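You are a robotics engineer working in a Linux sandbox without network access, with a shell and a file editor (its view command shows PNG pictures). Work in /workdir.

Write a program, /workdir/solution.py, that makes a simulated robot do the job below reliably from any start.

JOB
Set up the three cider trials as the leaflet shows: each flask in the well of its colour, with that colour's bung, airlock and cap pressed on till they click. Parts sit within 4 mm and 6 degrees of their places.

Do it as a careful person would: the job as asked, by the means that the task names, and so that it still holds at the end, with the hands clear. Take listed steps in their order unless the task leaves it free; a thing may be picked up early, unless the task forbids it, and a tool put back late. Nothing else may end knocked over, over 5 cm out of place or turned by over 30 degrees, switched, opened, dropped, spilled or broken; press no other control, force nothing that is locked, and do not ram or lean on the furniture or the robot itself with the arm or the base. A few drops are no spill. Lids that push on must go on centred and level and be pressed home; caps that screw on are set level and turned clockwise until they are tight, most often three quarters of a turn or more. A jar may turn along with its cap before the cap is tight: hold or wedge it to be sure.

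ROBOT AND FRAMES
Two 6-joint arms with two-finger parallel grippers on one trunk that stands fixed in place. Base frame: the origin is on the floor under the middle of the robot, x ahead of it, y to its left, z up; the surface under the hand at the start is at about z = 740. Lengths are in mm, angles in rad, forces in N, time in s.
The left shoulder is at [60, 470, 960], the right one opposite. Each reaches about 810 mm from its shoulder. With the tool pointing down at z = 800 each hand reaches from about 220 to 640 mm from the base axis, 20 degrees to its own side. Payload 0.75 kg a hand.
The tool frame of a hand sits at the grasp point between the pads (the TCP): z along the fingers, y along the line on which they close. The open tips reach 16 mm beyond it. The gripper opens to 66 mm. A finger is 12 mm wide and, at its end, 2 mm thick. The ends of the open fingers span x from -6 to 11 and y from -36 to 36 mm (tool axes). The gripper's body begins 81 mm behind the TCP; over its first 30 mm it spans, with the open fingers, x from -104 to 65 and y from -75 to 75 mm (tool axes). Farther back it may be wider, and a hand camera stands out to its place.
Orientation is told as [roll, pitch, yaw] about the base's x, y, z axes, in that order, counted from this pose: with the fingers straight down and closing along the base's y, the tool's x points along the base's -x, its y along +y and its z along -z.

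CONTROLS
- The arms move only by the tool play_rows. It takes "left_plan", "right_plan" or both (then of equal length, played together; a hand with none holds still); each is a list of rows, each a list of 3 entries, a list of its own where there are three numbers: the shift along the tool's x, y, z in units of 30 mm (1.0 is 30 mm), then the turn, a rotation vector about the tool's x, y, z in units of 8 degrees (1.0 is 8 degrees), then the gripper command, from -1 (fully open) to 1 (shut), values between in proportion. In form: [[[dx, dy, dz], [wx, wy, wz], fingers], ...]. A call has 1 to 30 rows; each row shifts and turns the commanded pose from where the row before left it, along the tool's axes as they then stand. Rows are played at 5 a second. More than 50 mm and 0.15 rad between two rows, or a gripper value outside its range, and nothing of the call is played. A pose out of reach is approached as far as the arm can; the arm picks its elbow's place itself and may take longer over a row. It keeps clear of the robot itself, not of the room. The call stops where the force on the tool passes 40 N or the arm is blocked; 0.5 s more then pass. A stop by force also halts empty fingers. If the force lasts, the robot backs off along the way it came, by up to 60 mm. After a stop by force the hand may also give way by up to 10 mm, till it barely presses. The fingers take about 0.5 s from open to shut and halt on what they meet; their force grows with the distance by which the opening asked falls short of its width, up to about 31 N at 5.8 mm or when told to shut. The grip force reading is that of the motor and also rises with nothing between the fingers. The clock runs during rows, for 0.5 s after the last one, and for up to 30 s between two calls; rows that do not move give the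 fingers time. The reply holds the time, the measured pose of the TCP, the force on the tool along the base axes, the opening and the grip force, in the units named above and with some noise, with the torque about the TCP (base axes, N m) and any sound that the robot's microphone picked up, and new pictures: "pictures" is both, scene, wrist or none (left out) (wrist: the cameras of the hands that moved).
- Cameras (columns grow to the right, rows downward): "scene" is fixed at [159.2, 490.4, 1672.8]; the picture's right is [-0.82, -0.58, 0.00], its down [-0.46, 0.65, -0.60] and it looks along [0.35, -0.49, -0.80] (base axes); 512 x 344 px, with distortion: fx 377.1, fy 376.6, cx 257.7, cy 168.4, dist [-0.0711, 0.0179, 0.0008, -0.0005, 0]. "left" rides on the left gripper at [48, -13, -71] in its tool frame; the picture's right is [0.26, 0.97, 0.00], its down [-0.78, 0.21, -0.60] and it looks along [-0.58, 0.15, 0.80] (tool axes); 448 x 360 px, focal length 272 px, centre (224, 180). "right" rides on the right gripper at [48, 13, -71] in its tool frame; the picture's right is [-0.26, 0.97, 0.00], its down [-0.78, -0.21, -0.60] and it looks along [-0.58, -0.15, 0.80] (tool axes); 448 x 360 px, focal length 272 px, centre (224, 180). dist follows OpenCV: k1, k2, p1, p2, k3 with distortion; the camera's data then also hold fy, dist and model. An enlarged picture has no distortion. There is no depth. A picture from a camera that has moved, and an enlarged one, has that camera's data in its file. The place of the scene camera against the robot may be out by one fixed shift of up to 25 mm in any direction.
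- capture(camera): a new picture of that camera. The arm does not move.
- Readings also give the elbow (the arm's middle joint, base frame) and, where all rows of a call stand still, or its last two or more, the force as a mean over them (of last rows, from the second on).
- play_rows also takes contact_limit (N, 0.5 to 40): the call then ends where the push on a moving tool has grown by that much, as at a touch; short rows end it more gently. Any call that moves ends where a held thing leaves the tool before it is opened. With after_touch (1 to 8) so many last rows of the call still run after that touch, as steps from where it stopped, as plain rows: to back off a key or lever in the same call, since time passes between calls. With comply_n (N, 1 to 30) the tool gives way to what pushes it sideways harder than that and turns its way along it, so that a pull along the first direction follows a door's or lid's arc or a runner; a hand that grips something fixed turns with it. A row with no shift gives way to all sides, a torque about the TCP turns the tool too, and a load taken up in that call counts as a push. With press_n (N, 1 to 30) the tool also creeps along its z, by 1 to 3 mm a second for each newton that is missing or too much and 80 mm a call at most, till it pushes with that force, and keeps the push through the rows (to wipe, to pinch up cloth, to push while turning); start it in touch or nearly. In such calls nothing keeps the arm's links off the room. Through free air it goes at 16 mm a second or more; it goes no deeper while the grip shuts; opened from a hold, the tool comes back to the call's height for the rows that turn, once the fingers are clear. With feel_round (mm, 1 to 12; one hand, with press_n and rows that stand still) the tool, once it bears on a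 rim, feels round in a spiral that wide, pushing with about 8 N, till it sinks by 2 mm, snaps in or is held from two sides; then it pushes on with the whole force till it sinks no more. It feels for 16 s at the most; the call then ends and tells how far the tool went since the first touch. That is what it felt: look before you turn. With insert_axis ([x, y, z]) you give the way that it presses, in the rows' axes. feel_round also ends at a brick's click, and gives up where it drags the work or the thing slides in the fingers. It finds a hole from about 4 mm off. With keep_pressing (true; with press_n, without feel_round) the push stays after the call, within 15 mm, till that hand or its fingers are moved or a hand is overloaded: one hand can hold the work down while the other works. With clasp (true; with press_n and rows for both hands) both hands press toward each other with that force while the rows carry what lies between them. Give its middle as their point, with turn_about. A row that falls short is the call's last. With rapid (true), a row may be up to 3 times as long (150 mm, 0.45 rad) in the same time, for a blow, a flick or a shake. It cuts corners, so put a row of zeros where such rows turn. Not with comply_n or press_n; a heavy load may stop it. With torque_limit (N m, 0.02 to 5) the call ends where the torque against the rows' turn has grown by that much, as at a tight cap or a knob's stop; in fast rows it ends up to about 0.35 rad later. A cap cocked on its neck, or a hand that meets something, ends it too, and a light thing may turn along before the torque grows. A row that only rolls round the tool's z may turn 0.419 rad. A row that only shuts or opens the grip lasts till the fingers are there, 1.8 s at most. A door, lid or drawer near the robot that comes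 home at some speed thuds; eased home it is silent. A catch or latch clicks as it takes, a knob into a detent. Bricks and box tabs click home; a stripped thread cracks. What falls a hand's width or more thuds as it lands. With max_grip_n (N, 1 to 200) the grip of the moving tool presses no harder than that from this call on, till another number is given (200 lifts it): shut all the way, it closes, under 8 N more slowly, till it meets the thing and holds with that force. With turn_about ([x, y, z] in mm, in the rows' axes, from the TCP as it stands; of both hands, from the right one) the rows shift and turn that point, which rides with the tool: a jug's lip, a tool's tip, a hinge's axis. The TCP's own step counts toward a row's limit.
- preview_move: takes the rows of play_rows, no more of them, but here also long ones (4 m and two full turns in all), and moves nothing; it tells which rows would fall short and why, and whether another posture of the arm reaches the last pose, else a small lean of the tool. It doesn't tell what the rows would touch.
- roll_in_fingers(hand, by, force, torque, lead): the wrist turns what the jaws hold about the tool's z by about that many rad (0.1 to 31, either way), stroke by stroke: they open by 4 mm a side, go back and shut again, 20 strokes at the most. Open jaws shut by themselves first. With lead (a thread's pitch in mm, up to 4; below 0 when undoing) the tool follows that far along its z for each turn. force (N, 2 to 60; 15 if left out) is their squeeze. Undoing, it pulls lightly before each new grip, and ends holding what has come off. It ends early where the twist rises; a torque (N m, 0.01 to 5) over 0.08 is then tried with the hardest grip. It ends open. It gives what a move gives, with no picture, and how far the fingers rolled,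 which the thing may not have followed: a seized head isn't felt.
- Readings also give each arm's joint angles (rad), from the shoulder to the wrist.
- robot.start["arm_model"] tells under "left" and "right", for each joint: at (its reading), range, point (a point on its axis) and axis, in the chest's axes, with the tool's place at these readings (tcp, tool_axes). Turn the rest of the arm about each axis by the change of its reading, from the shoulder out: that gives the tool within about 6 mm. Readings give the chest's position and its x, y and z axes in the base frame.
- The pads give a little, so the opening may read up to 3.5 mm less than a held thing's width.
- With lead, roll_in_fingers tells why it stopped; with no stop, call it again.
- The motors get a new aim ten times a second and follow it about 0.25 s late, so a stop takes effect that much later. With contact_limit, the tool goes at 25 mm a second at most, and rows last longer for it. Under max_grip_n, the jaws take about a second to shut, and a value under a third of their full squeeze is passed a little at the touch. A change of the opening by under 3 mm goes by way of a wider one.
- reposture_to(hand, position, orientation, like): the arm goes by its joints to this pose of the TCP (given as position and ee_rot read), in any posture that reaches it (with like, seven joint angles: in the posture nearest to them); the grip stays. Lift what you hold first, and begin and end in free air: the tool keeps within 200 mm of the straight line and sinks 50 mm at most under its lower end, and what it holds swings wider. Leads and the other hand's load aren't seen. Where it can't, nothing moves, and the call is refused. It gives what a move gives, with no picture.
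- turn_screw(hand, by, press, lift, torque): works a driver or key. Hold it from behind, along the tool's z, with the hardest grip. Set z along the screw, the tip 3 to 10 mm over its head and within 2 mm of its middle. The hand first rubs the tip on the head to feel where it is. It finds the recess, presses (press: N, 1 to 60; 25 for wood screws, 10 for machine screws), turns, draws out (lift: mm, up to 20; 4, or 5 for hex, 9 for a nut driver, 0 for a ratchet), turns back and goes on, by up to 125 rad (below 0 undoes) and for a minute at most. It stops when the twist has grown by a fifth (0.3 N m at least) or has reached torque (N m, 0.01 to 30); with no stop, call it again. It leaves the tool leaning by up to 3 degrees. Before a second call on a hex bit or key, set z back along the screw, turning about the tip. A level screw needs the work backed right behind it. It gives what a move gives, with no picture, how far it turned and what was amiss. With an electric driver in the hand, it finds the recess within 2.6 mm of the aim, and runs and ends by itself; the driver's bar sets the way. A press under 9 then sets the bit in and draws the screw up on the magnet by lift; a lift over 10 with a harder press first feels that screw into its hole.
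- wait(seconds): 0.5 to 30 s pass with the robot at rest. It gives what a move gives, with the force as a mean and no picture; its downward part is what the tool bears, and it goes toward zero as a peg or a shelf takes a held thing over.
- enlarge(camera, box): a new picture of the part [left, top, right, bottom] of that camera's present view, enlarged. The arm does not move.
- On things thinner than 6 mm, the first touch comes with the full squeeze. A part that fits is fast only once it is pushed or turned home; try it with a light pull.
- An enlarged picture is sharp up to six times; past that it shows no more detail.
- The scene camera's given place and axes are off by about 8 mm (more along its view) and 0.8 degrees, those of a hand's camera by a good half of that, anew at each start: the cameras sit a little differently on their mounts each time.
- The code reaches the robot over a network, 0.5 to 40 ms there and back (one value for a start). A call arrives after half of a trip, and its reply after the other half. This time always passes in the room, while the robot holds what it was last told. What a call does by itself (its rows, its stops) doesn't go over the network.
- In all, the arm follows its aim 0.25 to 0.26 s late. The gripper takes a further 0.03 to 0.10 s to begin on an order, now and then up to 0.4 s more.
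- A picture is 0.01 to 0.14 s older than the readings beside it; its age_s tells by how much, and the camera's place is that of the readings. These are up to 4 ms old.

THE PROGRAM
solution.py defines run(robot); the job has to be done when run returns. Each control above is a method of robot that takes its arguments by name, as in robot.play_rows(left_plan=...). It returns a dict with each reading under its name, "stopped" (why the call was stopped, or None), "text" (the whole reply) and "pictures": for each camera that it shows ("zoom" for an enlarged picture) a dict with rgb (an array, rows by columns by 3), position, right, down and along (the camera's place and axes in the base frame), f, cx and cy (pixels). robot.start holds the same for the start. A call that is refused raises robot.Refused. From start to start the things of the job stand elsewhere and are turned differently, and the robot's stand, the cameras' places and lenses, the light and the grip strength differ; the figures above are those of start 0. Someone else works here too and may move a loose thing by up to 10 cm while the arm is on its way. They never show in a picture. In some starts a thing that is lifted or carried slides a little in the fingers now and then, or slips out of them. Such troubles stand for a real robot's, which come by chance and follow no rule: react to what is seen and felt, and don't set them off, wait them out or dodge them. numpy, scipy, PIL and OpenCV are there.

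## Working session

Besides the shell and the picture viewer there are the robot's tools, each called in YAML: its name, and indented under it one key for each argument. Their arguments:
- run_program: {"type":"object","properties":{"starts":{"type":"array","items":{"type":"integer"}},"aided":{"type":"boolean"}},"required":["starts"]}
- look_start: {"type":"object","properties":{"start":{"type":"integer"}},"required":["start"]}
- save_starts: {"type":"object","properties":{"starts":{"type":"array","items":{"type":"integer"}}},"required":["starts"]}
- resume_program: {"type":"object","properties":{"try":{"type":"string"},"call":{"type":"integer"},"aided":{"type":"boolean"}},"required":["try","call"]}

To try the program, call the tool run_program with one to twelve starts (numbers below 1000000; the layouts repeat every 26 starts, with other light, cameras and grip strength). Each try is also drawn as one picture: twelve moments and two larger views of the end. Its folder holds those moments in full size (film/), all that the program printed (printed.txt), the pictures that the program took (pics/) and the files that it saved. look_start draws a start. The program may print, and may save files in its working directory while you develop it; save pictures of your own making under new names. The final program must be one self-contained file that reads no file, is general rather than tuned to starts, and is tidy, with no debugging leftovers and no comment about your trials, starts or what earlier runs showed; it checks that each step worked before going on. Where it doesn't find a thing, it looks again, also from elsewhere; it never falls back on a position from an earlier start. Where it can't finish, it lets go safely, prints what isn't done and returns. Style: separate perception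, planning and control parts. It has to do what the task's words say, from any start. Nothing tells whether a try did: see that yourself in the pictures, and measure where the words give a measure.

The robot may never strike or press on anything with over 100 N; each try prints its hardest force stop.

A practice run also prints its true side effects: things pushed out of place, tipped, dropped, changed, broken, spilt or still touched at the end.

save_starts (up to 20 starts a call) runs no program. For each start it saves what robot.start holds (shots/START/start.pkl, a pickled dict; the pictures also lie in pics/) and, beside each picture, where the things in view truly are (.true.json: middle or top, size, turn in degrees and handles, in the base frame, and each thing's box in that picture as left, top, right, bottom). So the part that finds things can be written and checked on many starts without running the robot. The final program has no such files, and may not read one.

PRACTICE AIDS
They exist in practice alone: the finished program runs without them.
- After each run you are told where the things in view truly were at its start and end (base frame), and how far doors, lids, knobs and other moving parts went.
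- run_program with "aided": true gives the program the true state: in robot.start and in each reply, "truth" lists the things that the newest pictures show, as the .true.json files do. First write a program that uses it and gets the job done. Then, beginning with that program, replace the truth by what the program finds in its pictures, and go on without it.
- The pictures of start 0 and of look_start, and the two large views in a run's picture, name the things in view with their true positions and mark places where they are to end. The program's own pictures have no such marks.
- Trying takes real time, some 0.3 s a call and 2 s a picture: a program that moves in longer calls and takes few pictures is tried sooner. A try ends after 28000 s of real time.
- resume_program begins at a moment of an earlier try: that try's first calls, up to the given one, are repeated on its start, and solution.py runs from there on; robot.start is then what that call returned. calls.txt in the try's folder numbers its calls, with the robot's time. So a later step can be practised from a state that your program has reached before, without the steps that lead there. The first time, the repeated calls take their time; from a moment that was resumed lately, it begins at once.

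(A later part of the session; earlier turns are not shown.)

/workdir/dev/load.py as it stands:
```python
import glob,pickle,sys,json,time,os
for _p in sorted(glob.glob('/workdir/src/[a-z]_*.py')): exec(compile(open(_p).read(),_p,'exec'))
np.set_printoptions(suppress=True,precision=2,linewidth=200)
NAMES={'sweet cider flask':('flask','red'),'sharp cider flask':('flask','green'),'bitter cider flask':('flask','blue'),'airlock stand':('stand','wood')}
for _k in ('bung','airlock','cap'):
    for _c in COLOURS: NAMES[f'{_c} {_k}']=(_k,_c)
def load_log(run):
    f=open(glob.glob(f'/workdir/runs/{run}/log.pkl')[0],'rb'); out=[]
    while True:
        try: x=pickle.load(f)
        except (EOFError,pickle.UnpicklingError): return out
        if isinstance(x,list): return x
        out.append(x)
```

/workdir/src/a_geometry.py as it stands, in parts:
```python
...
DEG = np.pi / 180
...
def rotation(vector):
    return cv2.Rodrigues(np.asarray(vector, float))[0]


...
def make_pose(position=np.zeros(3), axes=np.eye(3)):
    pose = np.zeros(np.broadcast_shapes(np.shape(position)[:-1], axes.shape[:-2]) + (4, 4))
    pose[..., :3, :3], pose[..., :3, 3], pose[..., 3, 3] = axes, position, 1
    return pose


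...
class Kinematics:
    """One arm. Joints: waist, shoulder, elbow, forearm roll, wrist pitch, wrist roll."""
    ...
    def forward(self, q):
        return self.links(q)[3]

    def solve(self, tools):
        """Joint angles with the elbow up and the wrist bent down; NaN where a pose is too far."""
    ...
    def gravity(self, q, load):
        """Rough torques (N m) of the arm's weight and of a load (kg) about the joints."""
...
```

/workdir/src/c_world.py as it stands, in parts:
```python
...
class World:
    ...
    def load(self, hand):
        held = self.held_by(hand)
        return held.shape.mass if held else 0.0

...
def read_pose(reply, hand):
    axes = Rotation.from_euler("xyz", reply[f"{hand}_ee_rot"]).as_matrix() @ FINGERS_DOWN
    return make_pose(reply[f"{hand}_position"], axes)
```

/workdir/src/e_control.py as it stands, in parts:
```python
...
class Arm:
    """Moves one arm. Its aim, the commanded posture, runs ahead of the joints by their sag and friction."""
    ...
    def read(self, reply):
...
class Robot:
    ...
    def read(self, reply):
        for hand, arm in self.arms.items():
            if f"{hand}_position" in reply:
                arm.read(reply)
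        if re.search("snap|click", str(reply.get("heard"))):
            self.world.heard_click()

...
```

```bash
cd /workdir; grep -n -A32 "forward red airlock" runs/019_start16/notes.txt | cut -c1-260 | head -70; echo; grep -n -A60 "forward blue airlock" runs/019_start9/notes.txt | cut -c1-260 | head -90
```

```text
69:=== forward red airlock t=206s
70-CHECKPOINT 74_fw_red_airlock after call 74
71-[75] travel left n=2 to [680. 117. 811.] z [ 0.68 -0.18 -0.71] off [ 0.56 -2.52 -1.74] [-0.02 -0.07  0.04]
72-[76] around left ra+
73-[77] close left red airlock=True  red airlock: est-true [-3.7  -4.19 -0.81] tilt est 90.5 true 90 over seat [ 213.84  223.11 -125.26] true rel [ 239. -133.    2.] est rel [ 235.75 -136.36    0.75]
74-take red airlock left cost 2.11 widths [43.   44.71] sq False q [-0.6   1.19  0.72  0.34  0.48 -0.45] open 66 at [705. 131. 755.] z [ 0.66 -0.26 -0.71]
75-[78] open left 66 -> 65.8
76-[79] travel left n=2 to [671.  88. 809.] z [ 0.65 -0.26 -0.71] off [-0.07  1.62 -5.94] [ 0.36  0.26 -0.26]
77-[81] slide left off [-1.81  0.1  -6.1 ] [0.37 0.4  0.21] F [-5.7  4.9  1.8] push None
78-[83] nudge left [ 2.48 -0.44 -8.1 ] miss [-1.95 -2.41 -4.68] F [-5.3  3.5  2.9]
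79-[84] nudge left [1.95 2.41 4.68] miss [-2.19 -3.38 -2.87] F [-1.9  0.5 -0.5]
80-[85] nudge left [2.19 3.38 2.87] miss [2.65 0.86 1.15] F [-4.8  3.5  0.3]
81-[86] nudge left [-2.65 -0.86 -1.15] miss [3.93 1.41 3.8 ] F [-3.2  3.   1. ]
82-[87] nudge left [-3.93 -1.41 -3.8 ] miss [ 1.38 -0.69  2.27] F [ 4.1 -3.2 -2.6]
83-[88] open left 0 -> 0.2
84-[89] open left 66 -> 65.9
85-[89] SETBACK in take: the fingers shut to 0 mm and not on the red airlock
86-[90] slide left off [ 0.91  0.95 -2.54] [-0.05  0.25  0.49] F [ 7.1 -5.3 -1.7] push None
87:=== forward red airlock t=233s
88-CHECKPOINT 90_fw_red_airlock after call 90
89-[91] travel left n=2 to [678. 116. 809.] z [ 0.68 -0.19 -0.71] off [-2.91 -2.73 -2.12] [ 0.08  0.17 -0.47]
90-[92] around left ra-
91-[93] close left red airlock=False  red airlock: est-true [-182.25 -148.52   -1.01] tilt est 89.9 true 90 over seat [ 214.39  222.85 -125.84] true rel [418.  11.   2.] est rel [ 236.   -136.55    0.56]
92-[95] travel left n=1 to [561. 300. 996.] z [ 0.15 -0.39 -0.91] off [ 0.89  0.19 -3.61] [ 0.1   0.21 -0.23]
93-[96] around left gf+ ra+ rc+ ws+
94-=== forward blue airlock t=260s
95-CHECKPOINT 96_fw_blue_airlock after call 96
96-[97] travel right n=1 to [569. -83. 828.] z [ 0.19  0.19 -0.96] off [-1.63 -2.57  3.75] [ 0.29 -0.19 -0.38]
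97-[98] around right ra+ ba+
98-[99] close right blue airlock=True  blue airlock: est-true [-4.14 -3.28 -0.1 ] tilt est 90.4 true 90 over seat [  86.59  219.51 -125.04] true rel [ 302. -154.    2.] est rel [ 299.68 -157.17    1.24]
99-take blue airlock right cost 2.29 widths [15.6 15.6] sq False q [ 0.54  1.12  0.79  0.47  0.89 -0.74] open 28 at [574. -93. 756.] z [ 0.13  0.49 -0.86]
100-[100] open right 28 -> 28.1
101-[101] travel right n=1 to [591. -76. 808.] z [ 0.14  0.49 -0.86] off [1.45 2.65 0.6 ] [-0.07 -0.13 -0.26]
102-[103] slide right off [-1.   -0.38 -9.83] [-0.05  0.67  0.23] F [-0.6 -0.8  1.6] push None
103-[105] nudge right [-0.11  1.24 -4.58] miss [ 0.21 -2.26 -2.28] F [1.4 0.6 1.1]
104-[106] nudge right [-0.21  2.26  2.28] miss [-1.68 -3.08 -6.38] F [-4.9 -4.   2.1]
105-[107] nudge right [1.68 3.08 6.38] miss [-2.94 -0.86 -2.88] F [-6.4 -4.1  1.1]
106-[108] nudge right [2.94 0.86 2.88] miss [-1.43  0.54 -1.18] F [-6.8 -4.6  1. ]
107-[109] nudge right [ 1.43 -0.54  1.18] miss [-1.34  0.76 -2.26] F [-0.8 -0.3  1.5]
108-[110] open right 0 -> 14.6
109-[111] slide right off [-1.36 -0.59 -5.59] [ 0.07  0.28 -0.13] F [ 3.2  2.6 -3.1] push None
110-set_down blue airlock at [ 470. -430.  756.]
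111-[113] travel right n=3 to [ 482. -447.  804.] z [ 0.25 -0.42 -0.87] off [ 1.46 -0.63 -0.88] [-0.2   0.05  0.25]
112-[114] close right blue airlock=True  blue airlock: est-true [-11.1    2.45   3.91] tilt est 91.6 true 90 over seat [ -16.23 -114.71  -83.22] true rel [ 206. -561.   39.] est rel [ 196.72 -558.47   42.25]
113-[115] slide right off [ 1.13 -0.68  0.74] [-0.19 -0.09  0.02] F [0.9 0.4 1.5] push None
114-[116] slide right off [-0.31 -1.23  4.22] [-0.33 -0.37 -0.46] F [-2.9  0.3 11.7] push 1.6962
115-[117] relax right F [-0.9 -0.4  1.3]
116-[118] open right 39 -> 38.5
117-[119] slide right off [-1.04 -0.36 -0.81] [-0.18  0.21 -0.05] F [ 1.5  0.9 -2.3] push None
118-[120] open right 66 -> 66.0
119-END 315s cpu 57s 121 calls; relay bc | relay gb | 89:the fingers shut to 0 mm and not on the red airlock | relay ba

61:=== forward blue airlock t=192s
62-CHECKPOINT 71_fw_blue_airlock after call 71
63-[73] travel left n=2 to [642.  59. 821.] z [ 0.69 -0.18 -0.71] off [2.47 2.91 2.56] [ 0.   -0.11  0.58]
64-[74] around left ra+ ba+ bc+
65-[75] close left blue airlock=True  blue airlock: est-true [7.22 0.   1.97] tilt est 87.5 true 90 over seat [ 154.52  170.99 -124.7 ] true rel [ 293. -256.    2.] est rel [ 292.24 -255.47    3.21]
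66-take blue airlock left cost 3.34 widths [43.   52.73] sq False q [-0.69  1.16  0.78  0.29  0.41 -0.43] open 66 at [656.  62. 756.] z [ 0.63 -0.37 -0.69]
67-[76] open left 66 -> 66.1
68-[78] travel left n=2 to [635.  34. 817.] z [ 0.62 -0.37 -0.69] off [ 2.55  3.06 -0.78] [ 0.23  0.09 -0.2 ]
69-[80] slide left off [ 3.04  4.4  -2.13] [-0.32  0.09  0.6 ] F [-5.2  5.1  1.8] push None
70-[82] nudge left [ -2.57  -4.82 -12.96] miss [-1.01 -0.72 -0.28] F [-3.5  3.8  1.2]
71-[83] open left 0 -> 0.1
72-[84] open left 66 -> 66.2
73-[84] SETBACK in take: the fingers shut to 0 mm and not on the blue airlock
74-[85] slide left off [ 0.61 -0.92 -0.54] [-0.26 -0.    0.05] F [ 6.2 -4.9 -2.5] push None
75:=== forward blue airlock t=224s
76-CHECKPOINT 85_fw_blue_airlock after call 85
77-[86] travel left n=2 to [639.  48. 818.] z [ 0.69 -0.18 -0.7 ] off [-0.21  0.2  -0.6 ] [-0.01 -0.24 -0.01]
78-[87] around left ra+ ba+ bc+
79-[88] close left blue airlock=True  blue airlock: est-true [7.25 0.2  1.54] tilt est 87.7 true 90 over seat [ 155.88  159.4  -125.03] true rel [ 295. -268.    2.] est rel [ 294.14 -267.25    2.79]
80-[90] travel left n=1 to [ 330.  498. 1058.] z [ 0.   -0.01 -1.  ] off [-0.11 -1.64 -2.28] [-0.3  -0.06 -0.5 ]
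81-[92] travel right n=1 to [611.   3. 811.] z [ 0.61  0.35 -0.71] off [-0.99  0.14  2.76] [ 0.02 -0.07 -0.03]
82-[93] around right rb+ ra+ ba+
83-[94] close right blue airlock=True  blue airlock: est-true [6.92 0.27 1.87] tilt est 87.6 true 90 over seat [ 155.75  159.43 -124.8 ] true rel [ 295. -268.    2.] est rel [ 293.82 -267.21    3.13]
84-[96] travel right n=1 to [ 332. -501. 1057.] z [-0. -0. -1.] off [ 1.73 -0.62 -2.68] [-0.06  0.18  0.12]
85-[98] travel left n=1 to [643.  42. 817.] z [ 0.49 -0.5  -0.72] off [-3.71  0.12 -2.77] [0.19 0.72 0.15]
86-[99] around left ra+ ba+ bc+
87-[100] close left blue airlock=True  blue airlock: est-true [6.69 0.34 2.42] tilt est 86.8 true 90 over seat [ 155.7   159.23 -124.75] true rel [ 295. -268.    2.] est rel [ 293.73 -267.27    3.69]
88-take blue airlock left cost 3.25 widths [43.   44.33] sq False q [-0.69  1.2   0.7   0.28  0.44 -0.26] open 66 at [658.  50. 756.] z [ 0.63 -0.37 -0.69]
89-[101] open left 66 -> 66.2
90-[102] travel left n=2 to [634.  19. 816.] z [ 0.63 -0.38 -0.68] off [ 1.14 -0.1  -1.22] [-0.64  0.04  0.18]
91-[104] slide left off [ 0.3  -0.86 -1.65] [-0.15  0.24 -0.13] F [-4.3  5.   0.5] push None
92-[106] nudge left [  1.59   1.77 -12.81] miss [ 0.28 -0.58 -0.73] F [ 0.6 -0.8  1.2]
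93-[107] open left 0 -> 0.0
94-[108] open left 66 -> 65.8
95-[108] SETBACK in take: the fingers shut to 0 mm and not on the blue airlock
96-[109] slide left off [ 0.18  0.43 -3.95] [-0.32  0.5   0.57] F [ 6.  -5.8 -2.2] push None
97:=== forward blue airlock t=295s
98-CHECKPOINT 109_fw_blue_airlock after call 109
99-[110] travel left n=1 to [ 333.  500. 1057.] z [-0.  0. -1.] off [ 3.1  -0.09 -3.21] [ 0.15  0.18 -0.24]
100-[112] travel right n=1 to [613.   3. 811.] z [ 0.62  0.35 -0.71] off [1.29 0.13 2.6 ] [-0.25 -0.31 -0.18]
101-[113] around right rb+ ra+ ba+
102-[114] close right blue airlock=True  blue airlock: est-true [6.8  1.86 0.04] tilt est 89.3 true 90 over seat [ 193.9   144.74 -125.51] true rel [ 333. -284.    2.] est rel [ 331.59 -281.78    1.3 ]
103-=== forward red airlock t=312s
104-CHECKPOINT 114_fw_red_airlock after call 114
105-[116] travel right n=1 to [ 331. -500. 1053.] z [ 0.    0.01 -1.  ] off [ 1.19 -0.49 -7.03] [ 0.55 -0.19  0.22]
106-[118] travel left n=1 to [572.  21. 802.] z [ 0.71 -0.01 -0.7 ] off [-1.08  0.08  5.02] [-0.1  -0.24 -0.42]
107-[119] around left gw+ ra+
108-[120] close left red airlock=True  red airlock: est-true [7.83 1.01 0.89] tilt est 88.7 true 90 over seat [  64.95 -108.27 -124.53] true rel [  -5. -111.    2.] est rel [  -4.92 -110.03    2.22]
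109-take red airlock left cost 2.85 widths [43.   44.76] sq False q [-0.64  1.13  0.73 -0.15  0.78  0.18] open 57 at [567.   2. 756.] z [ 0.33 -0.37 -0.87]
110-[121] open left 57 -> 57.0
111-[122] travel left n=2 to [598.  49. 815.] z [ 0.33 -0.37 -0.87] off [-0.87 -0.99 -3.6 ] [ 0.63  0.46 -0.18]
112-[124] slide left off [-0.7   0.16 -6.15] [-0.15  0.27  0.5 ] F [ 1.5 -1.5  0.1] push None
113-[126] nudge left [-0.21 -0.92 -8.72] miss [-3.51 -0.13 -4.4 ] F [ 0.3 -1.2  2.1]
114-[127] nudge left [3.51 0.13 4.4 ] miss [-3.39 -0.65 -4.87] F [-7.   4.3  2.6]
115-[128] nudge left [3.39 0.65 4.87] miss [-0.82  1.16 -3.14] F [-6.4  3.6  3. ]
116-[129] nudge left [ 0.82 -1.16  3.14] miss [ 0.26  1.96 -2.47] F [-6.3  4.2  0.9]
117-[130] nudge left [-0.26 -1.96  2.47] miss [ 1.67  2.15 -1.78] F [-5.5  5.   1.4]
118-[131] open left 0 -> 45.0
119-[132] slide left off [-0.44  0.79 -2.46] [ 0.41  0.31 -0.18] F [ 1.3 -0.2 -2.7] push None
120-set_down red airlock at [270. 370. 756.]
121-[133] travel left n=2 to [328. 363. 813.] z [-0.08  0.03 -1.  ] off [ 1.75 -1.86 -3.64] [-0.46 -0.74  0.45]
122-[134] close left red airlock=True  red airlock: est-true [7.68 1.61 1.59] tilt est 87.8 true 89 over seat [-227.6   255.02  -89.43] true rel [-284.  224.   37.] est rel [-284.12  225.61   37.93]
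123-[135] slide left off [-2.08  0.31 -1.2 ] [ 0.14  0.23 -0.06] F [-0.9  0.1  0.3] push None
124-[136] slide left off [-0.31 -0.32  3.63] [-0.22 -0.26 -0.02] F [-5.3  1.6 19. ] push 1.6962
125-[137] relax left F [-0.6  0.   6.2]
126-[138] open left 66 -> 65.9
127-[139] slide left off [-1.54  0.26 -2.13] [-0.14  0.32  0.52] F [-0.2 -0.6 -2.4] push None
128-[140] open left 66 -> 65.9
129-=== forward blue cap t=370s
130-CHECKPOINT 140_fw_blue_cap after call 140
131-[142] travel left n=1 to [565.  84. 820.] z [ 0.18 -0.18 -0.97] off [-1.19 -1.15  2.53] [ 0.12  0.15 -0.39]
132-[143] around left rw+ bc+
133-[144] close left blue cap=True  blue cap: est-true [ 8.11 -0.42 -0.5 ] tilt est 0.0 true 0 over seat [  74.56  177.81 -207.65] true rel [-111.   72.   -8.] est rel [-109.95   70.63   -8.57]
134-take blue cap left cost 6.98 widths [39. 39.] sq False q [-0.75  1.18  0.65  0.35  1.01 -0.89] open 66 at [577.  69. 740.] z [ 0.42  0.   -0.91]
135-[145] open left 66 -> 65.9
136-[147] travel left n=2 to [579.  66. 803.] z [ 0.43 -0.   -0.9 ] off [ 1.65 -2.29  3.3 ] [-0.33 -0.24  0.13]
137-[149] slide left off [ 0.79 -1.38  1.92] [ 0.04 -0.31 -0.56] F [-0.6  1.   0.6] push None
138-[151] nudge left [ -0.47   1.53 -15.82] miss [ 1.97 -0.76  3.95] F [-0.4  1.2  4.3]
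139-[152] nudge left [-1.97  0.76 -3.95] miss [ 2.51 -0.14  3.45] F [-1.5  2.4  4.5]
140-[153] nudge left [-2.51  0.14 -3.45] miss [3.07 0.09 2.84] F [0.5 2.  5.7]
141-[154] nudge left [-3.07 -0.09 -2.84] miss [ 4.03 -0.04  2.17] F [-0.8  3.5  7.5]
142-[155] nudge left [-4.03  0.04 -2.17] miss [ 4.45 -0.04  1.78] F [-0.4  3.3  7.9]
143-[155] SETBACK in take: the left hand does not get where it is sent
144-[156] slide left off [ -9.15  -3.11 -14.97] [0.44 1.53 0.36] F [-1.2 -0.6 -1.6] push None
145-=== forward blue cap t=415s
146-CHECKPOINT 156_fw_blue_cap after call 156
147-[157] travel left n=2 to [603.  57. 784.] z [ 0.48 -0.13 -0.87] off [-4.17 -5.52 -1.86] [ 0.3   0.11 -0.45]
148-[158] around left bc+
149-[159] close left blue cap=True  blue cap: est-true [ 8.47 -0.74 -0.59] tilt est 0.2 true 0 over seat [  74.72  177.74 -207.76] true rel [-111.   72.   -8.] est rel [-109.97   70.66   -8.66]
150-take blue cap left cost 6.98 widths [39. 39.] sq False q [-0.75  1.19  0.63  0.34  1.02 -0.88] open 66 at [577.  68. 739.] z [ 0.42  0.   -0.91]
```

```bash
cd /workdir; cat dev/pic.py; sed -n 78,95p runs/019_start16/calls.txt | cut -c1-150
```

```text
# pic.py run out cols call... : montage of the pictures of those calls
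import sys,pickle,numpy as np,cv2
exec(open('/workdir/dev/load.py').read())
log=load_log(sys.argv[1]); cols=int(sys.argv[2]); ims=[]
for c in map(int,sys.argv[3:]):
    p=log[c][2].get('pictures') or {}
    for k,v in p.items():
        im=cv2.resize(np.ascontiguousarray(v['rgb'][...,::-1]),(448,360)); cv2.putText(im,f'{c} {log[c][1].get("camera")}',(4,14),0,0.5,(0,255,255)); ims.append(im)
while len(ims)%cols: ims.append(np.zeros_like(ims[0]))
cv2.imwrite('/workdir/dev/m.png',np.vstack([np.hstack(ims[i:i+cols]) for i in range(0,len(ims),cols)]))
78 153.7 s play_rows
79 159.7 s play_rows
80 159.8 s capture
81 161.0 s play_rows
82 161.1 s capture
83 162.4 s play_rows
84 163.6 s play_rows
85 164.5 s play_rows
86 165.5 s play_rows
87 166.7 s play_rows
88 167.8 s play_rows
89 169.0 s play_rows
90 170.9 s play_rows
91 177.4 s play_rows
92 177.4 s capture
93 177.6 s enlarge
94 184.7 s play_rows
95 188.4 s play_rows
```

```bash
cd /workdir; ls -lt dev/*.py | head -30; cat dev/fric4.py; cat dev/jumps.py; cat dev/quant3.py
```

```text
-rw-r--r-- 1 agent agent 2259 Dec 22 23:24 dev/full.py
-rw-r--r-- 1 agent agent   53 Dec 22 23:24 dev/early.py
-rw-r--r-- 1 agent agent 3230 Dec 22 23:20 dev/sim1.py
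-rw-r--r-- 1 agent agent 2075 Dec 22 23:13 dev/far4.py
-rw-r--r-- 1 agent agent  820 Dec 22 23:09 dev/rk.py
-rw-r--r-- 1 agent agent 1154 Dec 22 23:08 dev/far3.py
-rw-r--r-- 1 agent agent 2174 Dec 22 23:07 dev/far2.py
-rw-r--r-- 1 agent agent 2411 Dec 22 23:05 dev/far1.py
-rw-r--r-- 1 agent agent 1193 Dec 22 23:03 dev/top.py
-rw-r--r-- 1 agent agent  825 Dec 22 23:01 dev/why2.py
-rw-r--r-- 1 agent agent 3134 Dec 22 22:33 dev/surv.py
-rw-r--r-- 1 agent agent 1049 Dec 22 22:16 dev/mklay.py
-rw-r--r-- 1 agent agent  624 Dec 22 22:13 dev/pic.py
-rw-r--r-- 1 agent agent  692 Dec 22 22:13 dev/load.py
-rw-r--r-- 1 agent agent 4973 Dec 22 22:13 dev/rec.py
-rw-r--r-- 1 agent agent  681 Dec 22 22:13 dev/t9.py
-rw-r--r-- 1 agent agent  303 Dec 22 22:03 dev/pb.py
-rw-r--r-- 1 agent agent  532 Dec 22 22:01 dev/ed.py
-rw-r--r-- 1 agent agent 1571 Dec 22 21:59 dev/fl3.py
-rw-r--r-- 1 agent agent  666 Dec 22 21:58 dev/jumps.py
-rw-r--r-- 1 agent agent  282 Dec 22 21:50 dev/t8.py
-rw-r--r-- 1 agent agent 1238 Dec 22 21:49 dev/fl2.py
-rw-r--r-- 1 agent agent 1288 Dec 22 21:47 dev/fl.py
-rw-r--r-- 1 agent agent  618 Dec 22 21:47 dev/cl.py
-rw-r--r-- 1 agent agent 1034 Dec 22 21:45 dev/cache.py
-rw-r--r-- 1 agent agent 2010 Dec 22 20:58 dev/fric4.py
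-rw-r--r-- 1 agent agent  961 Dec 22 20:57 dev/tau2.py
-rw-r--r-- 1 agent agent 1185 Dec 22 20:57 dev/tau.py
-rw-r--r-- 1 agent agent  614 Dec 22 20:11 dev/quant3.py
-rw-r--r-- 1 agent agent  762 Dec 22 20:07 dev/p4.py
exec(open('/workdir/dev/load.py').read())
from scipy.optimize import least_squares
def series(log,h):
    st=log[0][2]; k=Kinematics(st['arm_model'][h],np.array(st['chest position'])); q=k.solve(read_pose(st,h)); T=k.forward(q-Arm.OWN_SAG*k.gravity(q,0)); out=[]; seg=0; flask=False
    for i,(name,a,r) in enumerate(log):
        if h+'_position' not in r: continue
        q0=q; q=k.solve(read_pose(r,h))
        if name=='play_rows' and h+'_plan' in a:
            if r['stopped']: T=k.forward(q-Arm.OWN_SAG*k.gravity(q,0)); seg+=1; continue
            cs=[k.solve(T)]
            for d,w,g in a[h+'_plan']: T=T@make_pose(np.array(d)*30,rotation(np.array(w)*8*DEG)); cs.append(k.solve(T))
            cs=np.array(cs); Fz=r[h+'_force'][2]; op=r[h+'_opening']
            flask=33<op<37 and r[h+'_gripper_force']>10 and (flask or Fz<-5.5)
            if Fz>3.2 or (flask and Fz>-2) or len(a[h+'_plan'])==1: continue
            d=cs[-1]-cs[max(-5,-len(cs))]
            out.append(dict(i=i,seg=seg,lag=(cs[-1]-q)*1e3,q=q,dq=q-q0,d=d,g=k.gravity(q,0),gl=(k.gravity(q,1)-k.gravity(q,0))*flask*0.5))
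    return out
P=[]
for run in sys.argv[1:]:
    log=load_log(run)
    for h in HANDS:
        S=series(log,h); P+=[(a,b) for a,b in zip(S,S[1:]) if a['seg']==b['seg'] and b['i']-a['i']<9 and np.abs(a['q']-b['q']).max()<0.35]
for j in range(6):
    A,y=[],[]
    for a,b in P:
        if all(abs(x['dq'][j])>0.005 and x['d'][j]*x['dq'][j]>0 and abs(x['d'][j])>0.004 for x in (a,b)):
            f=lambda x:np.array([1,abs(x['g'][j]),x['gl'][j]*np.sign(x['g'][j]),0,0])*np.sign(x['dq'][j])-np.array([0,0,0,x['g'][j],x['gl'][j]])
            A.append(f(b)-f(a)); y.append((b['lag']-a['lag'])[j])
    A,y=np.array(A),np.array(y)
    r=least_squares(lambda c:np.append(A@c-y,c*0.02),np.zeros(5),loss='soft_l1',f_scale=3)
    sd=np.sqrt(np.diag(np.linalg.inv(A.T@A+1e-4*np.eye(5))))*1.5*np.median(np.abs(A@r.x-y))
    print(j,len(y),'w0,w/g,w/load,sag,loadsag',r.x,'+-',sd,'res',np.median(np.abs(A@r.x-y)).round(1))
# lists things whose true place changed while no hand was near
exec(open('/workdir/dev/load.py').read())
for run in sys.argv[1:]:
    log=load_log(run); last={}; 
    for i,(n,k,r) in enumerate(log):
        for t in r.get('truth') or []:
            c=np.array(t['centre'])
            if t['name'] in last:
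                j,c0=last[t['name']]
                if norm(c-c0)>8:
                    near=min(norm(np.array(x[2][h+'_position'])-c0) for x in log[j:i+1] for h in HANDS if h+'_position' in x[2])
                    if near>70 or (abs(c[2]-c0[2])<1 and near>25): print(run,t['name'],j,i,c0,c,'nearest hand',round(near))
            last[t['name']]=(i,c)
exec(open('/workdir/dev/load.py').read())
out=pickle.load(open('runs/018_start14/ramp.pkl','rb')); print(out[0][1])
for i,(a,b) in enumerate(zip(out,out[1:])):
    w=rotation_vector(b[1]@inverse(a[1]))*1e3
    if b[0]=='z' and norm(w)>2.5: print(i,'base',w.round(),'tool',(a[1][:3,:3].T@w).round(),'eul',((Rotation.from_matrix(b[1][:3,:3]@FINGERS_DOWN).as_euler('xyz')-Rotation.from_matrix(a[1][:3,:3]@FINGERS_DOWN).as_euler('xyz'))*1e3).round(),((np.array(b[2])-a[2])*1e3).round()[[0,1,3,4,5,6]],(b[1]-a[1])[:3,3].round(1))
print(np.array([(b[1]-a[1])[:3,3] for a,b in zip(out,out[1:]) if b[0]=='p']).T.round(1))
```

```bash
cd /workdir; cat dev/src_bak1/e_control.py | sed -n 1,190p; grep -h -E "nudge|slide" runs/018*/notes.txt | head -50 | cut -c1-160
```

```text
# ======================================================================================
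# Control
# ======================================================================================

class Setback(Exception):
    """A step did not work out; it may be tried again."""


class Arm:
    """Moves one arm. The command runs ahead of the joints by their sag and their friction."""

    OWN_SAG = np.array([0, 3.6, 1.5, 28, 5.9, 0]) * 1e-3
    LOAD_SAG = np.array([0, 4.5, 7.0, 60, 20, 0]) * 1e-3
    FRICTION = np.array([4.0, 12.5, 6.0, 1.5, 3.0, 5.5]) * 1e-3

    def __init__(self, robot, hand):
        self.robot, self.world, self.hand = robot, robot.world, hand
        self.model = self.world.arms[hand]
        self.kinematics = self.model.kinematics
        self.lag, self.borne, self.fingers = np.zeros(6), 0.0, -1.0

    @property
    def q(self):
        return self.model.state.q

    @property
    def opening(self):
        return self.model.state.opening

    def take(self, reply):
        q = self.kinematics.solve(read_pose(reply, self.hand))
        rough = self.kinematics.from_reading(reply[f"{self.hand}_joint angles"])
        if not np.abs(q - rough).max() < 0.03:
            q = rough
        if self.model.state:
            self.lag = np.clip(self.lag + self.q - q, -self.FRICTION, self.FRICTION)
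        self.force = np.array(reply[f"{self.hand}_force"])
        self.model.take(ArmState(q, reply[f"{self.hand}_opening"], self.kinematics.gravity(q, self.borne)))

    def command(self, q, lag, load):
        own = self.kinematics.gravity(q, 0.0)
        sag = self.OWN_SAG * own + self.LOAD_SAG * (self.kinematics.gravity(q, load) - own)
        return self.kinematics.forward(q - sag + lag)

    def row(self, shift=np.zeros(3), turn=np.zeros(3)):
        return [(shift / 30).tolist(), (turn / (8 * DEG)).tolist(), self.fingers]

    def rows_through(self, path, load):
        """Rows that take the joints through the path, and the lag that they will end with."""
        q, lag, rows = self.q, self.lag, []
        before = self.command(q, lag, self.borne)
        for point in path:
            lag = np.clip(lag + (point - q) * 6, -self.FRICTION, self.FRICTION)
            q, after = point, self.command(point, lag, load)
            step = inverse(before) @ after
            parts = int(max(norm(step[:3, 3]) / 48, norm(rotation_vector(step)) / 0.145)) + 1
            for part in range(parts):
                piece = inverse(blend(before, after, part / parts)) @ blend(before, after, (part + 1) / parts)
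                rows.append(self.row(piece[:3, 3], rotation_vector(piece)))
            before = after
        return rows, lag

    def play(self, rows):
        """Plays rows, and notes what became of a held thing."""
        reply = self.robot.call("play_rows", **{f"{self.hand}_plan": rows}, pictures="none")
        held = self.world.held_by(self.hand)
        if held and held.kind != "flask" and re.search("snap|click", str(reply.get("heard"))):
            held.clicked = norm(self.world.off_seat(held)) < SEAT_DEPTH[held.kind] + 5
        if held and self.opening < 5:
            self.world.lost(held)
            raise Setback(f"the {held} slipped out of the fingers")
        if reply["stopped"]:
            self.lag = np.zeros(6)
            raise Setback(f"the {self.hand} hand was stopped: {reply['stopped']}")

    def follow(self, path, push=0.0):
        """Plays a path of joint readings while bearing down with the push."""
        load = self.world.load(self.hand) - push / 9.81
        rows, lag = self.rows_through(path, load)
        rows.append(self.row())
        self.borne = load
        for part in np.array_split(np.arange(len(rows)), -(-len(rows) // 30)):
            self.play([rows[i] for i in part])
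        self.lag = np.clip(lag + path[-1] - self.q, -self.FRICTION, self.FRICTION)

    def paced(self, corners, pace):
        """Points along a joint-space polyline, at most pace mm apart, eased in and out."""
        fine = np.vstack([corners[0]] + [np.linspace(a, b, 13)[1:] for a, b in zip(corners, corners[1:])])
        poses = [self.kinematics.forward(q) for q in fine]
        steps = [inverse(a) @ b for a, b in zip(poses, poses[1:])]
        effort = np.cumsum([0] + [max(norm(step[:3, 3]), 300 * norm(rotation_vector(step)), 1e-6) for step in steps])
        count = int(effort[-1] / pace) + 1
        speed = np.convolve(np.ones(count), np.ones(3 if count > 2 else 1))
        stations = np.cumsum(speed) / speed.sum() * effort[-1]
        return np.column_stack([np.interp(stations, effort, joint) for joint in fine.T])

    def readings_for(self, poses):
        readings = [self.model.reading_for(pose, self.world.load(self.hand)) for pose in poses]
        if np.isnan(readings).any():
            raise Setback(f"the {self.hand} hand cannot reach that far")
        return readings

    def travel(self, postures):
        """Goes by the joints through the true postures."""
        corners = [self.q] + self.readings_for([self.kinematics.forward(q) for q in postures])
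        pace = 30 if self.world.held_by(self.hand) else 45
        self.follow(np.vstack([self.paced(leg, pace) for leg in zip(corners, corners[1:])]))

    def slide(self, goal, pace=12, push=0.0):
        """Goes straight to a true pose."""
        start = self.model.tool()
        count = int(norm(goal[:3, 3] - start[:3, 3]) / 25) + 1
        readings = self.readings_for([blend(start, goal, (i + 1) / count) for i in range(count)])
        self.follow(self.paced([self.q] + readings, pace), push)

    def settle(self, goal, point, across, height, tries=5):
        """Closes the last millimetres till a point of the tool is that near its place at the goal."""
        for _ in range(tries):
            tool = self.model.tool()
            off = transform(tool, point) - transform(goal, point)
            if norm(off[:2]) < across and abs(off[2]) < height and norm(rotation_vector(tool @ inverse(goal))) < DEG:
                return
            self.slide(shifted(goal, UP * np.clip(off[2], -height / 2, height / 2)))

    def rise(self, height):
        self.slide(shifted(self.model.tool(), UP * height))

    def set_opening(self, opening):
        self.fingers = float(np.clip(1 - 2 * opening / FULL_OPENING, -1, 1))
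        self.play([self.row()])


class Robot:
    """The two arms and their cameras; every reply goes into the world model."""

    def __init__(self, robot, world):
        self.robot, self.world = robot, world
        self.arms = {hand: Arm(self, hand) for hand in HANDS}
        self.take(robot.start)

    def take(self, reply):
        for hand, arm in self.arms.items():
            if f"{hand}_position" in reply:
                arm.take(reply)

    def call(self, control, **arguments):
        try:
            reply = getattr(self.robot, control)(**arguments)
        except self.robot.Refused as refusal:
            raise Setback(f"{control} was refused: {refusal}") from refusal
        self.take(reply)
        return reply

    def picture(self, hand, window=None):
        """A new picture of a hand's camera, or an enlarged one of a window of its view."""
        if window is None:
            data = self.call("capture", camera=hand)["pictures"][hand]
        else:
            data = self.call("enlarge", camera=hand, box=window)["pictures"]["zoom"]
        return Picture(hand, data, {name: arm.state for name, arm in self.world.arms.items()})


[1] slide left off [-1.29  0.96 -4.46] [ 0.27  0.49 -0.18] F [ 0.1  0.1 -1.8] 
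```

```bash
cd /workdir; cat > dev/nud.py <<'E'
exec(open('/workdir/dev/load.py').read())
np.set_printoptions(precision=0,formatter={'float':lambda v:f'{v:5.0f}'})
run,h,lo,hi=sys.argv[1],sys.argv[2],int(sys.argv[3]),int(sys.argv[4])
log=load_log(run); st=log[0][2]; k=Kinematics(st['arm_model'][h],np.array(st['chest position'])); q=k.solve(read_pose(st,h)); T=k.forward(q-Arm.OWN_SAG*k.gravity(q,0))
for i,(name,a,r) in enumerate(log):
    if h+'_position' not in r: continue
    q0=q; q=k.solve(read_pose(r,h))
    if name=='play_rows' and h+'_plan' in a:
        T0=T
        for d,w,g in a[h+'_plan']: T=T@make_pose(np.array(d)*30,rotation(np.array(w)*8*DEG))
        c0,c=k.solve(T0),k.solve(T); fr=Arm.FRICTION+Arm.FRICTION_PER_TORQUE*np.abs(k.gravity(q,0))
        if lo<=i<=hi: print(i,len(a[h+'_plan']),'dT',T[:3,3]-T0[:3,3],'dP',k.forward(q)[:3,3]-k.forward(q0)[:3,3],'dc',(c-c0)*1e3,'dq',(q-q0)*1e3,'lag',(c-q+Arm.OWN_SAG*k.gravity(q,0))*1e3, 'fr',fr[:3]*1e3 if i==lo else '')
E
python dev/nud.py 019_start16 left 1 90; echo; python dev/nud.py 019_start16 right 96 120;  echo; python dev/nud.py 019_start9 left 118 140
```

```text
1 1 dT [    0     0     0] dP [    0    -0     0] dc [    0     0     0     0     0     0] dq [   -0    -1     1     1    -3    -1] lag [    0     1    -1    -1     3     1] fr [    5    12     6]
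2 13 dT [  -11   400    73] dP [   -9   396    79] dc [ 1038  -669   575     4    85  1036] dq [ 1024  -674   573     4    85  1025] lag [   15    -7     0    -1     3    11] fr 
5 6 dT [   -8  -120     1] dP [   -9  -114     1] dc [ -445   188  -166    -1   240  -114] dq [ -424   181  -162    -1   240   -99] lag [   -8     4    -7    -2     3    -5] fr 
7 10 dT [  -83  -242   -61] dP [  -80  -243   -61] dc [ -750   124    44     1  -515    -8] dq [ -747   126    39    -1  -517   -10] lag [  -11     6    -2     1     6    -3] fr 
9 9 dT [  163  -160    10] dP [  156  -163     2] dc [  115   547  -767     0  -145     9] dq [   97   561  -780    -0  -121    10] lag [    7     2    12     1   -17    -4] fr 
11 13 dT [   76   405    59] dP [   81   406    55] dc [  717  -163    15   101   810   418] dq [  721  -156    37   105   791   410] lag [    3    -8   -11    -4     0     4] fr 
13 14 dT [ -157  -407   -55] dP [ -155  -404   -50] dc [ -825   320  -370  -136  -269    27] dq [ -817   316  -397  -137  -252    30] lag [   -5     1    17    -0   -16     1] fr 
15 11 dT [  241   243    -9] dP [  238   238   -13] dc [  627    28   -22   -10     7   -10] dq [  614    28    -9    -7    -7   -11] lag [    8     1     4    -3    -2     3] fr 
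29 21 dT [ -244   164    -5] dP [ -241   166     5] dc [ -159 -1147  1615   471  -511 -1733] dq [ -152 -1144  1607   466  -512 -1736] lag [   -1   -20     8    -5     1     5] fr 
31 3 dT [    3   -82     5] dP [   -0   -80     2] dc [ -210   115  -112    -5   -31    35] dq [ -214   108   -98    -2   -32    26] lag [    3   -10    -7    -9     2    14] fr 
33 15 dT [  -81   -81     1] dP [  -80   -83     4] dc [   42  -108    96  -746  -171  2004] dq [   39  -106    84  -747  -169  2017] lag [    6   -14     5     2     0     1] fr 
54 14 dT [  290  -206  -157] dP [  287  -206  -162] dc [  134  1415 -1500  -167   130   352] dq [  131  1416 -1507  -164   133   348] lag [    5    13     7     4    -1     3] fr 
57 1 dT [    0     0     0] dP [    0     0    -1] dc [    0     0     0     0     0     0] dq [    0     1     0     2     0     2] lag [    5    12     7     2    -1     1] fr 
58 3 dT [    6   -27   -16] dP [    3   -25   -23] dc [    6    76   -26  -201  -108   125] dq [    5    79   -18  -190  -105   115] lag [    6    10    -0    -7    -5    11] fr 
60 3 dT [   -1     0   -29] dP [   -0    -1   -27] dc [    0    45     9   -26   -39    38] dq [    0    41    14   -38   -50    52] lag [    6    14    -6     4     6    -3] fr 
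62 4 dT [   -1    -3   -11] dP [   -1     1   -14] dc [   -5    26   -15    -4   -11     4] dq [   -0    30   -17     1    -2     0] lag [    1    11    -4    -1    -3     1] fr 
63 2 dT [   -0    -1     2] dP [    1    -1     2] dc [   -1     0    -8     4     5    -7] dq [    0     2   -10    -0     2    -1] lag [   -0     9    -2     3     0    -5] fr 
64 1 dT [    0     0     0] dP [    0    -0     0] dc [    0     0     0     0     0     0] dq [    0     0     0    -2    -3    -3] lag [   -1     9    -2     5     3    -2] fr 
65 7 dT [    1    -1    62] dP [   -1     0    48] dc [   -0  -109    15    28    52   -58] dq [    1   -87    14    27    58   -57] lag [   -2   -14    -1     6    -3    -3] fr 
67 17 dT [ -258  -194   -31] dP [ -253  -192   -14] dc [ -556    57   -25   314  -277  -627] dq [ -552    23   -10   309  -279  -621] lag [   -5    24   -17     5     2    -8] fr 
69 6 dT [    0    -4   -25] dP [    1    -2   -29] dc [   -4    66   -50     5   -16     6] dq [   -2    71   -49     4   -16     2] lag [   -6    19   -18     6     1    -4] fr 
70 2 dT [   -2     1   -17] dP [    0    -3    -4] dc [   -2    28    -3    -4   -12    10] dq [   -1    24   -34     2     2    -1] lag [   -8    23    13     0   -13     6] fr 
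71 2 dT [    6    -4    18] dP [    1    -2     2] dc [    6   -13   -27     7    16   -11] dq [    0     9   -26    10    13    -7] lag [   -2     1    12    -2   -11     2] fr 
72 1 dT [    0     0     0] dP [   -1    -0     1] dc [    0     0     0     0     0     0] dq [    0     1    -4    -5     4    -1] lag [   -3    -0    16     3   -15     3] fr 
73 7 dT [   -2    -3    62] dP [   -1    -1    46] dc [   -4   -85   -29    32    87   -46] dq [   -4   -69   -15    35    77   -48] lag [   -2   -15     2    -1    -5     4] fr 
74 1 dT [    0     0     0] dP [   -0    -0     0] dc [    0     0     0     0     0     0] dq [   -0    -1     1     0     0    -0] lag [   -2   -15     1    -1    -5     5] fr 
75 27 dT [  409   345   -40] dP [  406   336   -18] dc [  636   -49   260   771  -259  2005] dq [  629   -68   238   763  -252  2006] lag [    5     3    23    -1   -11     4] fr 
78 1 dT [    0     0     0] dP [   -0     0    -1] dc [    0     0     0     0     0     0] dq [   -0     1    -1     1     1    -1] lag [    5     2    24    -2   -13     5] fr 
79 27 dT [  -11   -37    -1] dP [   -9   -29    -2] dc [  -32    38   -75  -144     1 -2939] dq [  -20    29   -56  -144    -6 -2924] lag [   -6    12     5    -0    -6   -10] fr 
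81 3 dT [    0    -2   -23] dP [   -2    -2   -28] dc [   -1    46    -9    10   -44   -22] dq [   -3    52   -10    19   -37   -34] lag [   -4     6     6   -10   -13     1] fr 
83 3 dT [   -0    -2   -14] dP [    1    -3   -13] dc [   -3    35   -22    11   -11   -14] dq [   -2    36   -27     6   -14    -9] lag [   -5     5    10    -5   -10    -3] fr 
84 3 dT [    6     5     8] dP [   -0    -1     2] dc [   13    -2   -24   -32    21    41] dq [    2     1   -14   -33    17    37] lag [    7     2    -0    -4    -5     0] fr 
85 2 dT [    3     3     4] dP [    5     4     4] dc [    7    -2   -10   -15     9    20] dq [   11    -0   -13   -23     7    27] lag [    3     1     3     3    -3    -7] fr 
86 2 dT [   -3    -5     3] dP [    1     0     3] dc [  -10    -4    -2    10     9   -15] dq [   -0     2   -13     7    15    -8] lag [   -7    -5    14     7    -9   -15] fr 
87 3 dT [   -2    -2     2] dP [   -2    -2    -2] dc [   -5    -8     8     7     0    -9] dq [   -6    -2     9    13    -4   -15] lag [   -6   -10    13     1    -5    -9] fr 
88 1 dT [    0     0     0] dP [   -0    -3     4] dc [    0     0     0     0     0     0] dq [   -2    -4    -3    -9     1     1] lag [   -3    -6    16    10    -6   -10] fr 
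89 1 dT [    0     0     0] dP [    0     2    -1] dc [    0     0     0     0     0     0] dq [   -0     0     0    16     6   -10] lag [   -3    -7    16    -6   -12    -0] fr 
90 7 dT [   -1     2    53] dP [    0     1    43] dc [    1   -97    17   -25    71    31] dq [    1   -76     5   -28    72    28] lag [   -3   -27    28    -3   -14     3] fr 

97 17 dT [  241   443  -223] dP [  239   434  -232] dc [  764  1363 -1272    37  -368   -35] dq [  746  1364 -1255    41  -376   -45] lag [    3    26   -29     1    12    -5] fr 
100 1 dT [    0     0     0] dP [    0     0     0] dc [    0     0     0     0     0     0] dq [    0     2    -4    -0     2     0] lag [    2    24   -25     1     9    -6] fr 
101 6 dT [   20    -2   -28] dP [   19     5   -24] dc [ -119    10   130   410  -220  -550] dq [ -106    23    90   395  -206  -539] lag [  -10    11    15    10    -5   -17] fr 
103 6 dT [   -8     0   -36] dP [   -6    -2   -37] dc [    6    39    41    21   -55   -37] dq [   -1    48    28    28   -51   -43] lag [   -3     2    27     3    -9   -11] fr 
105 2 dT [   -3     2    -9] dP [   -0    -1    -7] dc [    6     7    17     5   -24    -6] dq [    1     5    12    -1   -21     0] lag [    2     4    32     9   -12   -17] fr 
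106 2 dT [    0     3     2] dP [   -2    -1    -4] dc [    4     6   -18    -6    10    12] dq [    1     4     5    -1    -1    -2] lag [    6     6     9     4    -1    -3] fr 
107 3 dT [    1     2     5] dP [   -1     2     4] dc [    2     3   -23    -7    18    12] dq [    4     1   -16    -6    19    11] lag [    4     7     2     3    -2    -1] fr 
108 2 dT [    1     0    -0] dP [    1     1     2] dc [   -1     5   -10    -1     5     1] dq [    0     7   -20    -2    10     5] lag [    3     5    12     4    -7    -5] fr 
109 2 dT [    3    -5    -4] dP [    0     0    -1] dc [  -10     6     2     7    -3   -15] dq [   -0     1     2     4    -4    -9] lag [   -7    10    11     7    -6   -11] fr 
110 1 dT [    0     0     0] dP [   -0    -0    -0] dc [    0     0     0     0     0     0] dq [    0     0     1     0    -1    -4] lag [   -7    10    10     6    -5    -7] fr 
111 7 dT [    3     1    60] dP [   -1    -1    40] dc [   -0   -96    -6   -25    69    45] dq [   -0   -75    15   -16    57    35] lag [   -7   -11   -11    -3     7     3] fr 
112 16 dT [   -7  -171    57] dP [   -1  -166    67] dc [ -105  -370   439  -495    85  1051] dq [ -104  -362   409  -492    98  1051] lag [   -8   -23    19     0    -7     3] fr 
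113 16 dT [  -84  -198   -70] dP [  -85  -199   -59] dc [ -150  -221   767  -730  -325  1547] dq [ -150  -240   780  -726  -333  1549] lag [   -8   -11     4     1     1     0] fr 
115 6 dT [   -4     2   -42] dP [   -0    -1   -32] dc [   12    98    26  -139   -72   124] dq [    3    77    22  -140   -69   123] lag [    1    10     8     2    -3     1] fr 
116 3 dT [   -3     1   -15] dP [   -2    -0    -9] dc [    1    35     2   -24   -22    39] dq [    2    22     4   -30   -10    46] lag [    0    23     6     7   -15    -7] fr 
117 2 dT [    5    -2    11] dP [    1    -0     1] dc [   -4   -23    -3    -7    13     3] dq [    1    -1    -1    -1     3    -4] lag [   -4     0     4     2    -4     0] fr 
118 1 dT [    0     0     0] dP [   -0     0    -0] dc [    0     0     0     0     0     0] dq [    1    -0     1    -1    -2     6] lag [   -4     1     3     3    -2    -6] fr 
119 7 dT [    3    -1    53] dP [   -0    -2    46] dc [    0  -130    -5   106    76  -143] dq [    1  -117     3   106    76  -139] lag [   -5   -13    -4     4    -2    -9] fr 
120 1 dT [    0     0     0] dP [    0    -0     0] dc [    0     0     0     0     0     0] dq [   -0    -0     0    -1     0     1] lag [   -5   -13    -4     5    -2   -10] fr 

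118 21 dT [    1  -302  -162] dP [    1  -298  -164] dc [ -457   644  -505   372  -319   788] dq [ -456   640  -500   370  -330   791] lag [   -5    16    -3     5     3    -1] fr [    5    16     6]
121 1 dT [    0     0     0] dP [    1    -0     1] dc [    0     0     0     0     0     0] dq [   -0    -1     3    11    -5    -3] lag [   -5    17    -6    -6     7     1] fr 
122 23 dT [   23    32     9] dP [   20    25     9] dc [  257   -62   -29  -954   -17 -1692] dq [  246   -44   -69  -943    14 -1687] lag [    6    -1    33    -6   -23    -4] fr 
124 3 dT [   -2    -0   -32] dP [   -1    -0   -29] dc [    0    38    34   -18   -71    14] dq [    0    30    44   -19   -85     2] lag [    6     7    23    -4    -9     8] fr 
126 3 dT [   -6    -4   -16] dP [   -4    -1   -13] dc [  -12    12    31     1   -44    -6] dq [   -6     5    38    -2   -48    -1] lag [    0    15    16    -2    -6     2] fr 
127 3 dT [    6     3     4] dP [    0    -0    -0] dc [   10    11   -36    -3    26     8] dq [    1    14   -31    -2    29     0] lag [    9    11    11    -2    -9    10] fr 
128 3 dT [    3     1     2] dP [    3     2     2] dc [    4     8   -23    -1    15     3] dq [    6     5   -17    -4    15     6] lag [    8    14     6     1    -9     7] fr 
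129 2 dT [    1    -0     3] dP [    1     1     1] dc [    1     0   -10     1    10    -1] dq [    3     3    -8    -3     7     4] lag [    6    11     4     5    -6     2] fr 
130 2 dT [   -3    -5     1] dP [    1     0     1] dc [  -10     2    -7     7     3   -14] dq [   -0     4   -10     8     5    -7] lag [   -4     9     7     4    -7    -5] fr 
131 1 dT [    0     0     0] dP [   -0    -2     1] dc [    0     0     0     0     0     0] dq [   -1    -1     2    -4    -8     1] lag [   -2    11     5     8     1    -6] fr 
132 7 dT [    3    -2    66] dP [   -0     1    43] dc [   -0  -101   -11     9    74   -16] dq [    1   -64   -20    14    92   -15] lag [   -3   -26    15     3   -18    -7] fr 
133 20 dT [ -275   320   -33] dP [ -271   314    -3] dc [  259  -858  1569   146   -83  1028] dq [  254  -886  1573   143  -106  1019] lag [    2   -15     9     3     3     2] fr 
135 6 dT [   -7     4   -32] dP [   -6     3   -28] dc [   11   105     9   -17   -61    56] dq [    8    90     9   -13   -59    54] lag [    4     0     8    -0     0     4] fr 
136 2 dT [    3    -0   -11] dP [    2    -1    -7] dc [    1    40    -5     4   -40   -10] dq [    0    22     2    -1   -33     1] lag [    4    18     1     5    -7    -7] fr 
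137 2 dT [   -1    -2     6] dP [    0    -0     0] dc [   -5   -24     7    -4     7     7] dq [    1     1    -2    -3     2     4] lag [   -1    -7    11     4    -2    -3] fr 
138 1 dT [    0     0     0] dP [    1    -0    -0] dc [    0     0     0     0     0     0] dq [    2    -1     2    -2    -9     2] lag [   -3    -6     9     6     7    -5] fr 
139 7 dT [    9     0    48] dP [    3     0    43] dc [   13  -130   -45     0   156     4] dq [    8  -118   -33    -3   156    -1] lag [    2   -19    -2     9     7    -0] fr 
140 1 dT [    0     0     0] dP [    0     0     0] dc [    0     0     0     0     0     0] dq [    0    -0    -1     0     1     0] lag [    2   -19    -1     9     6    -0] fr 
```

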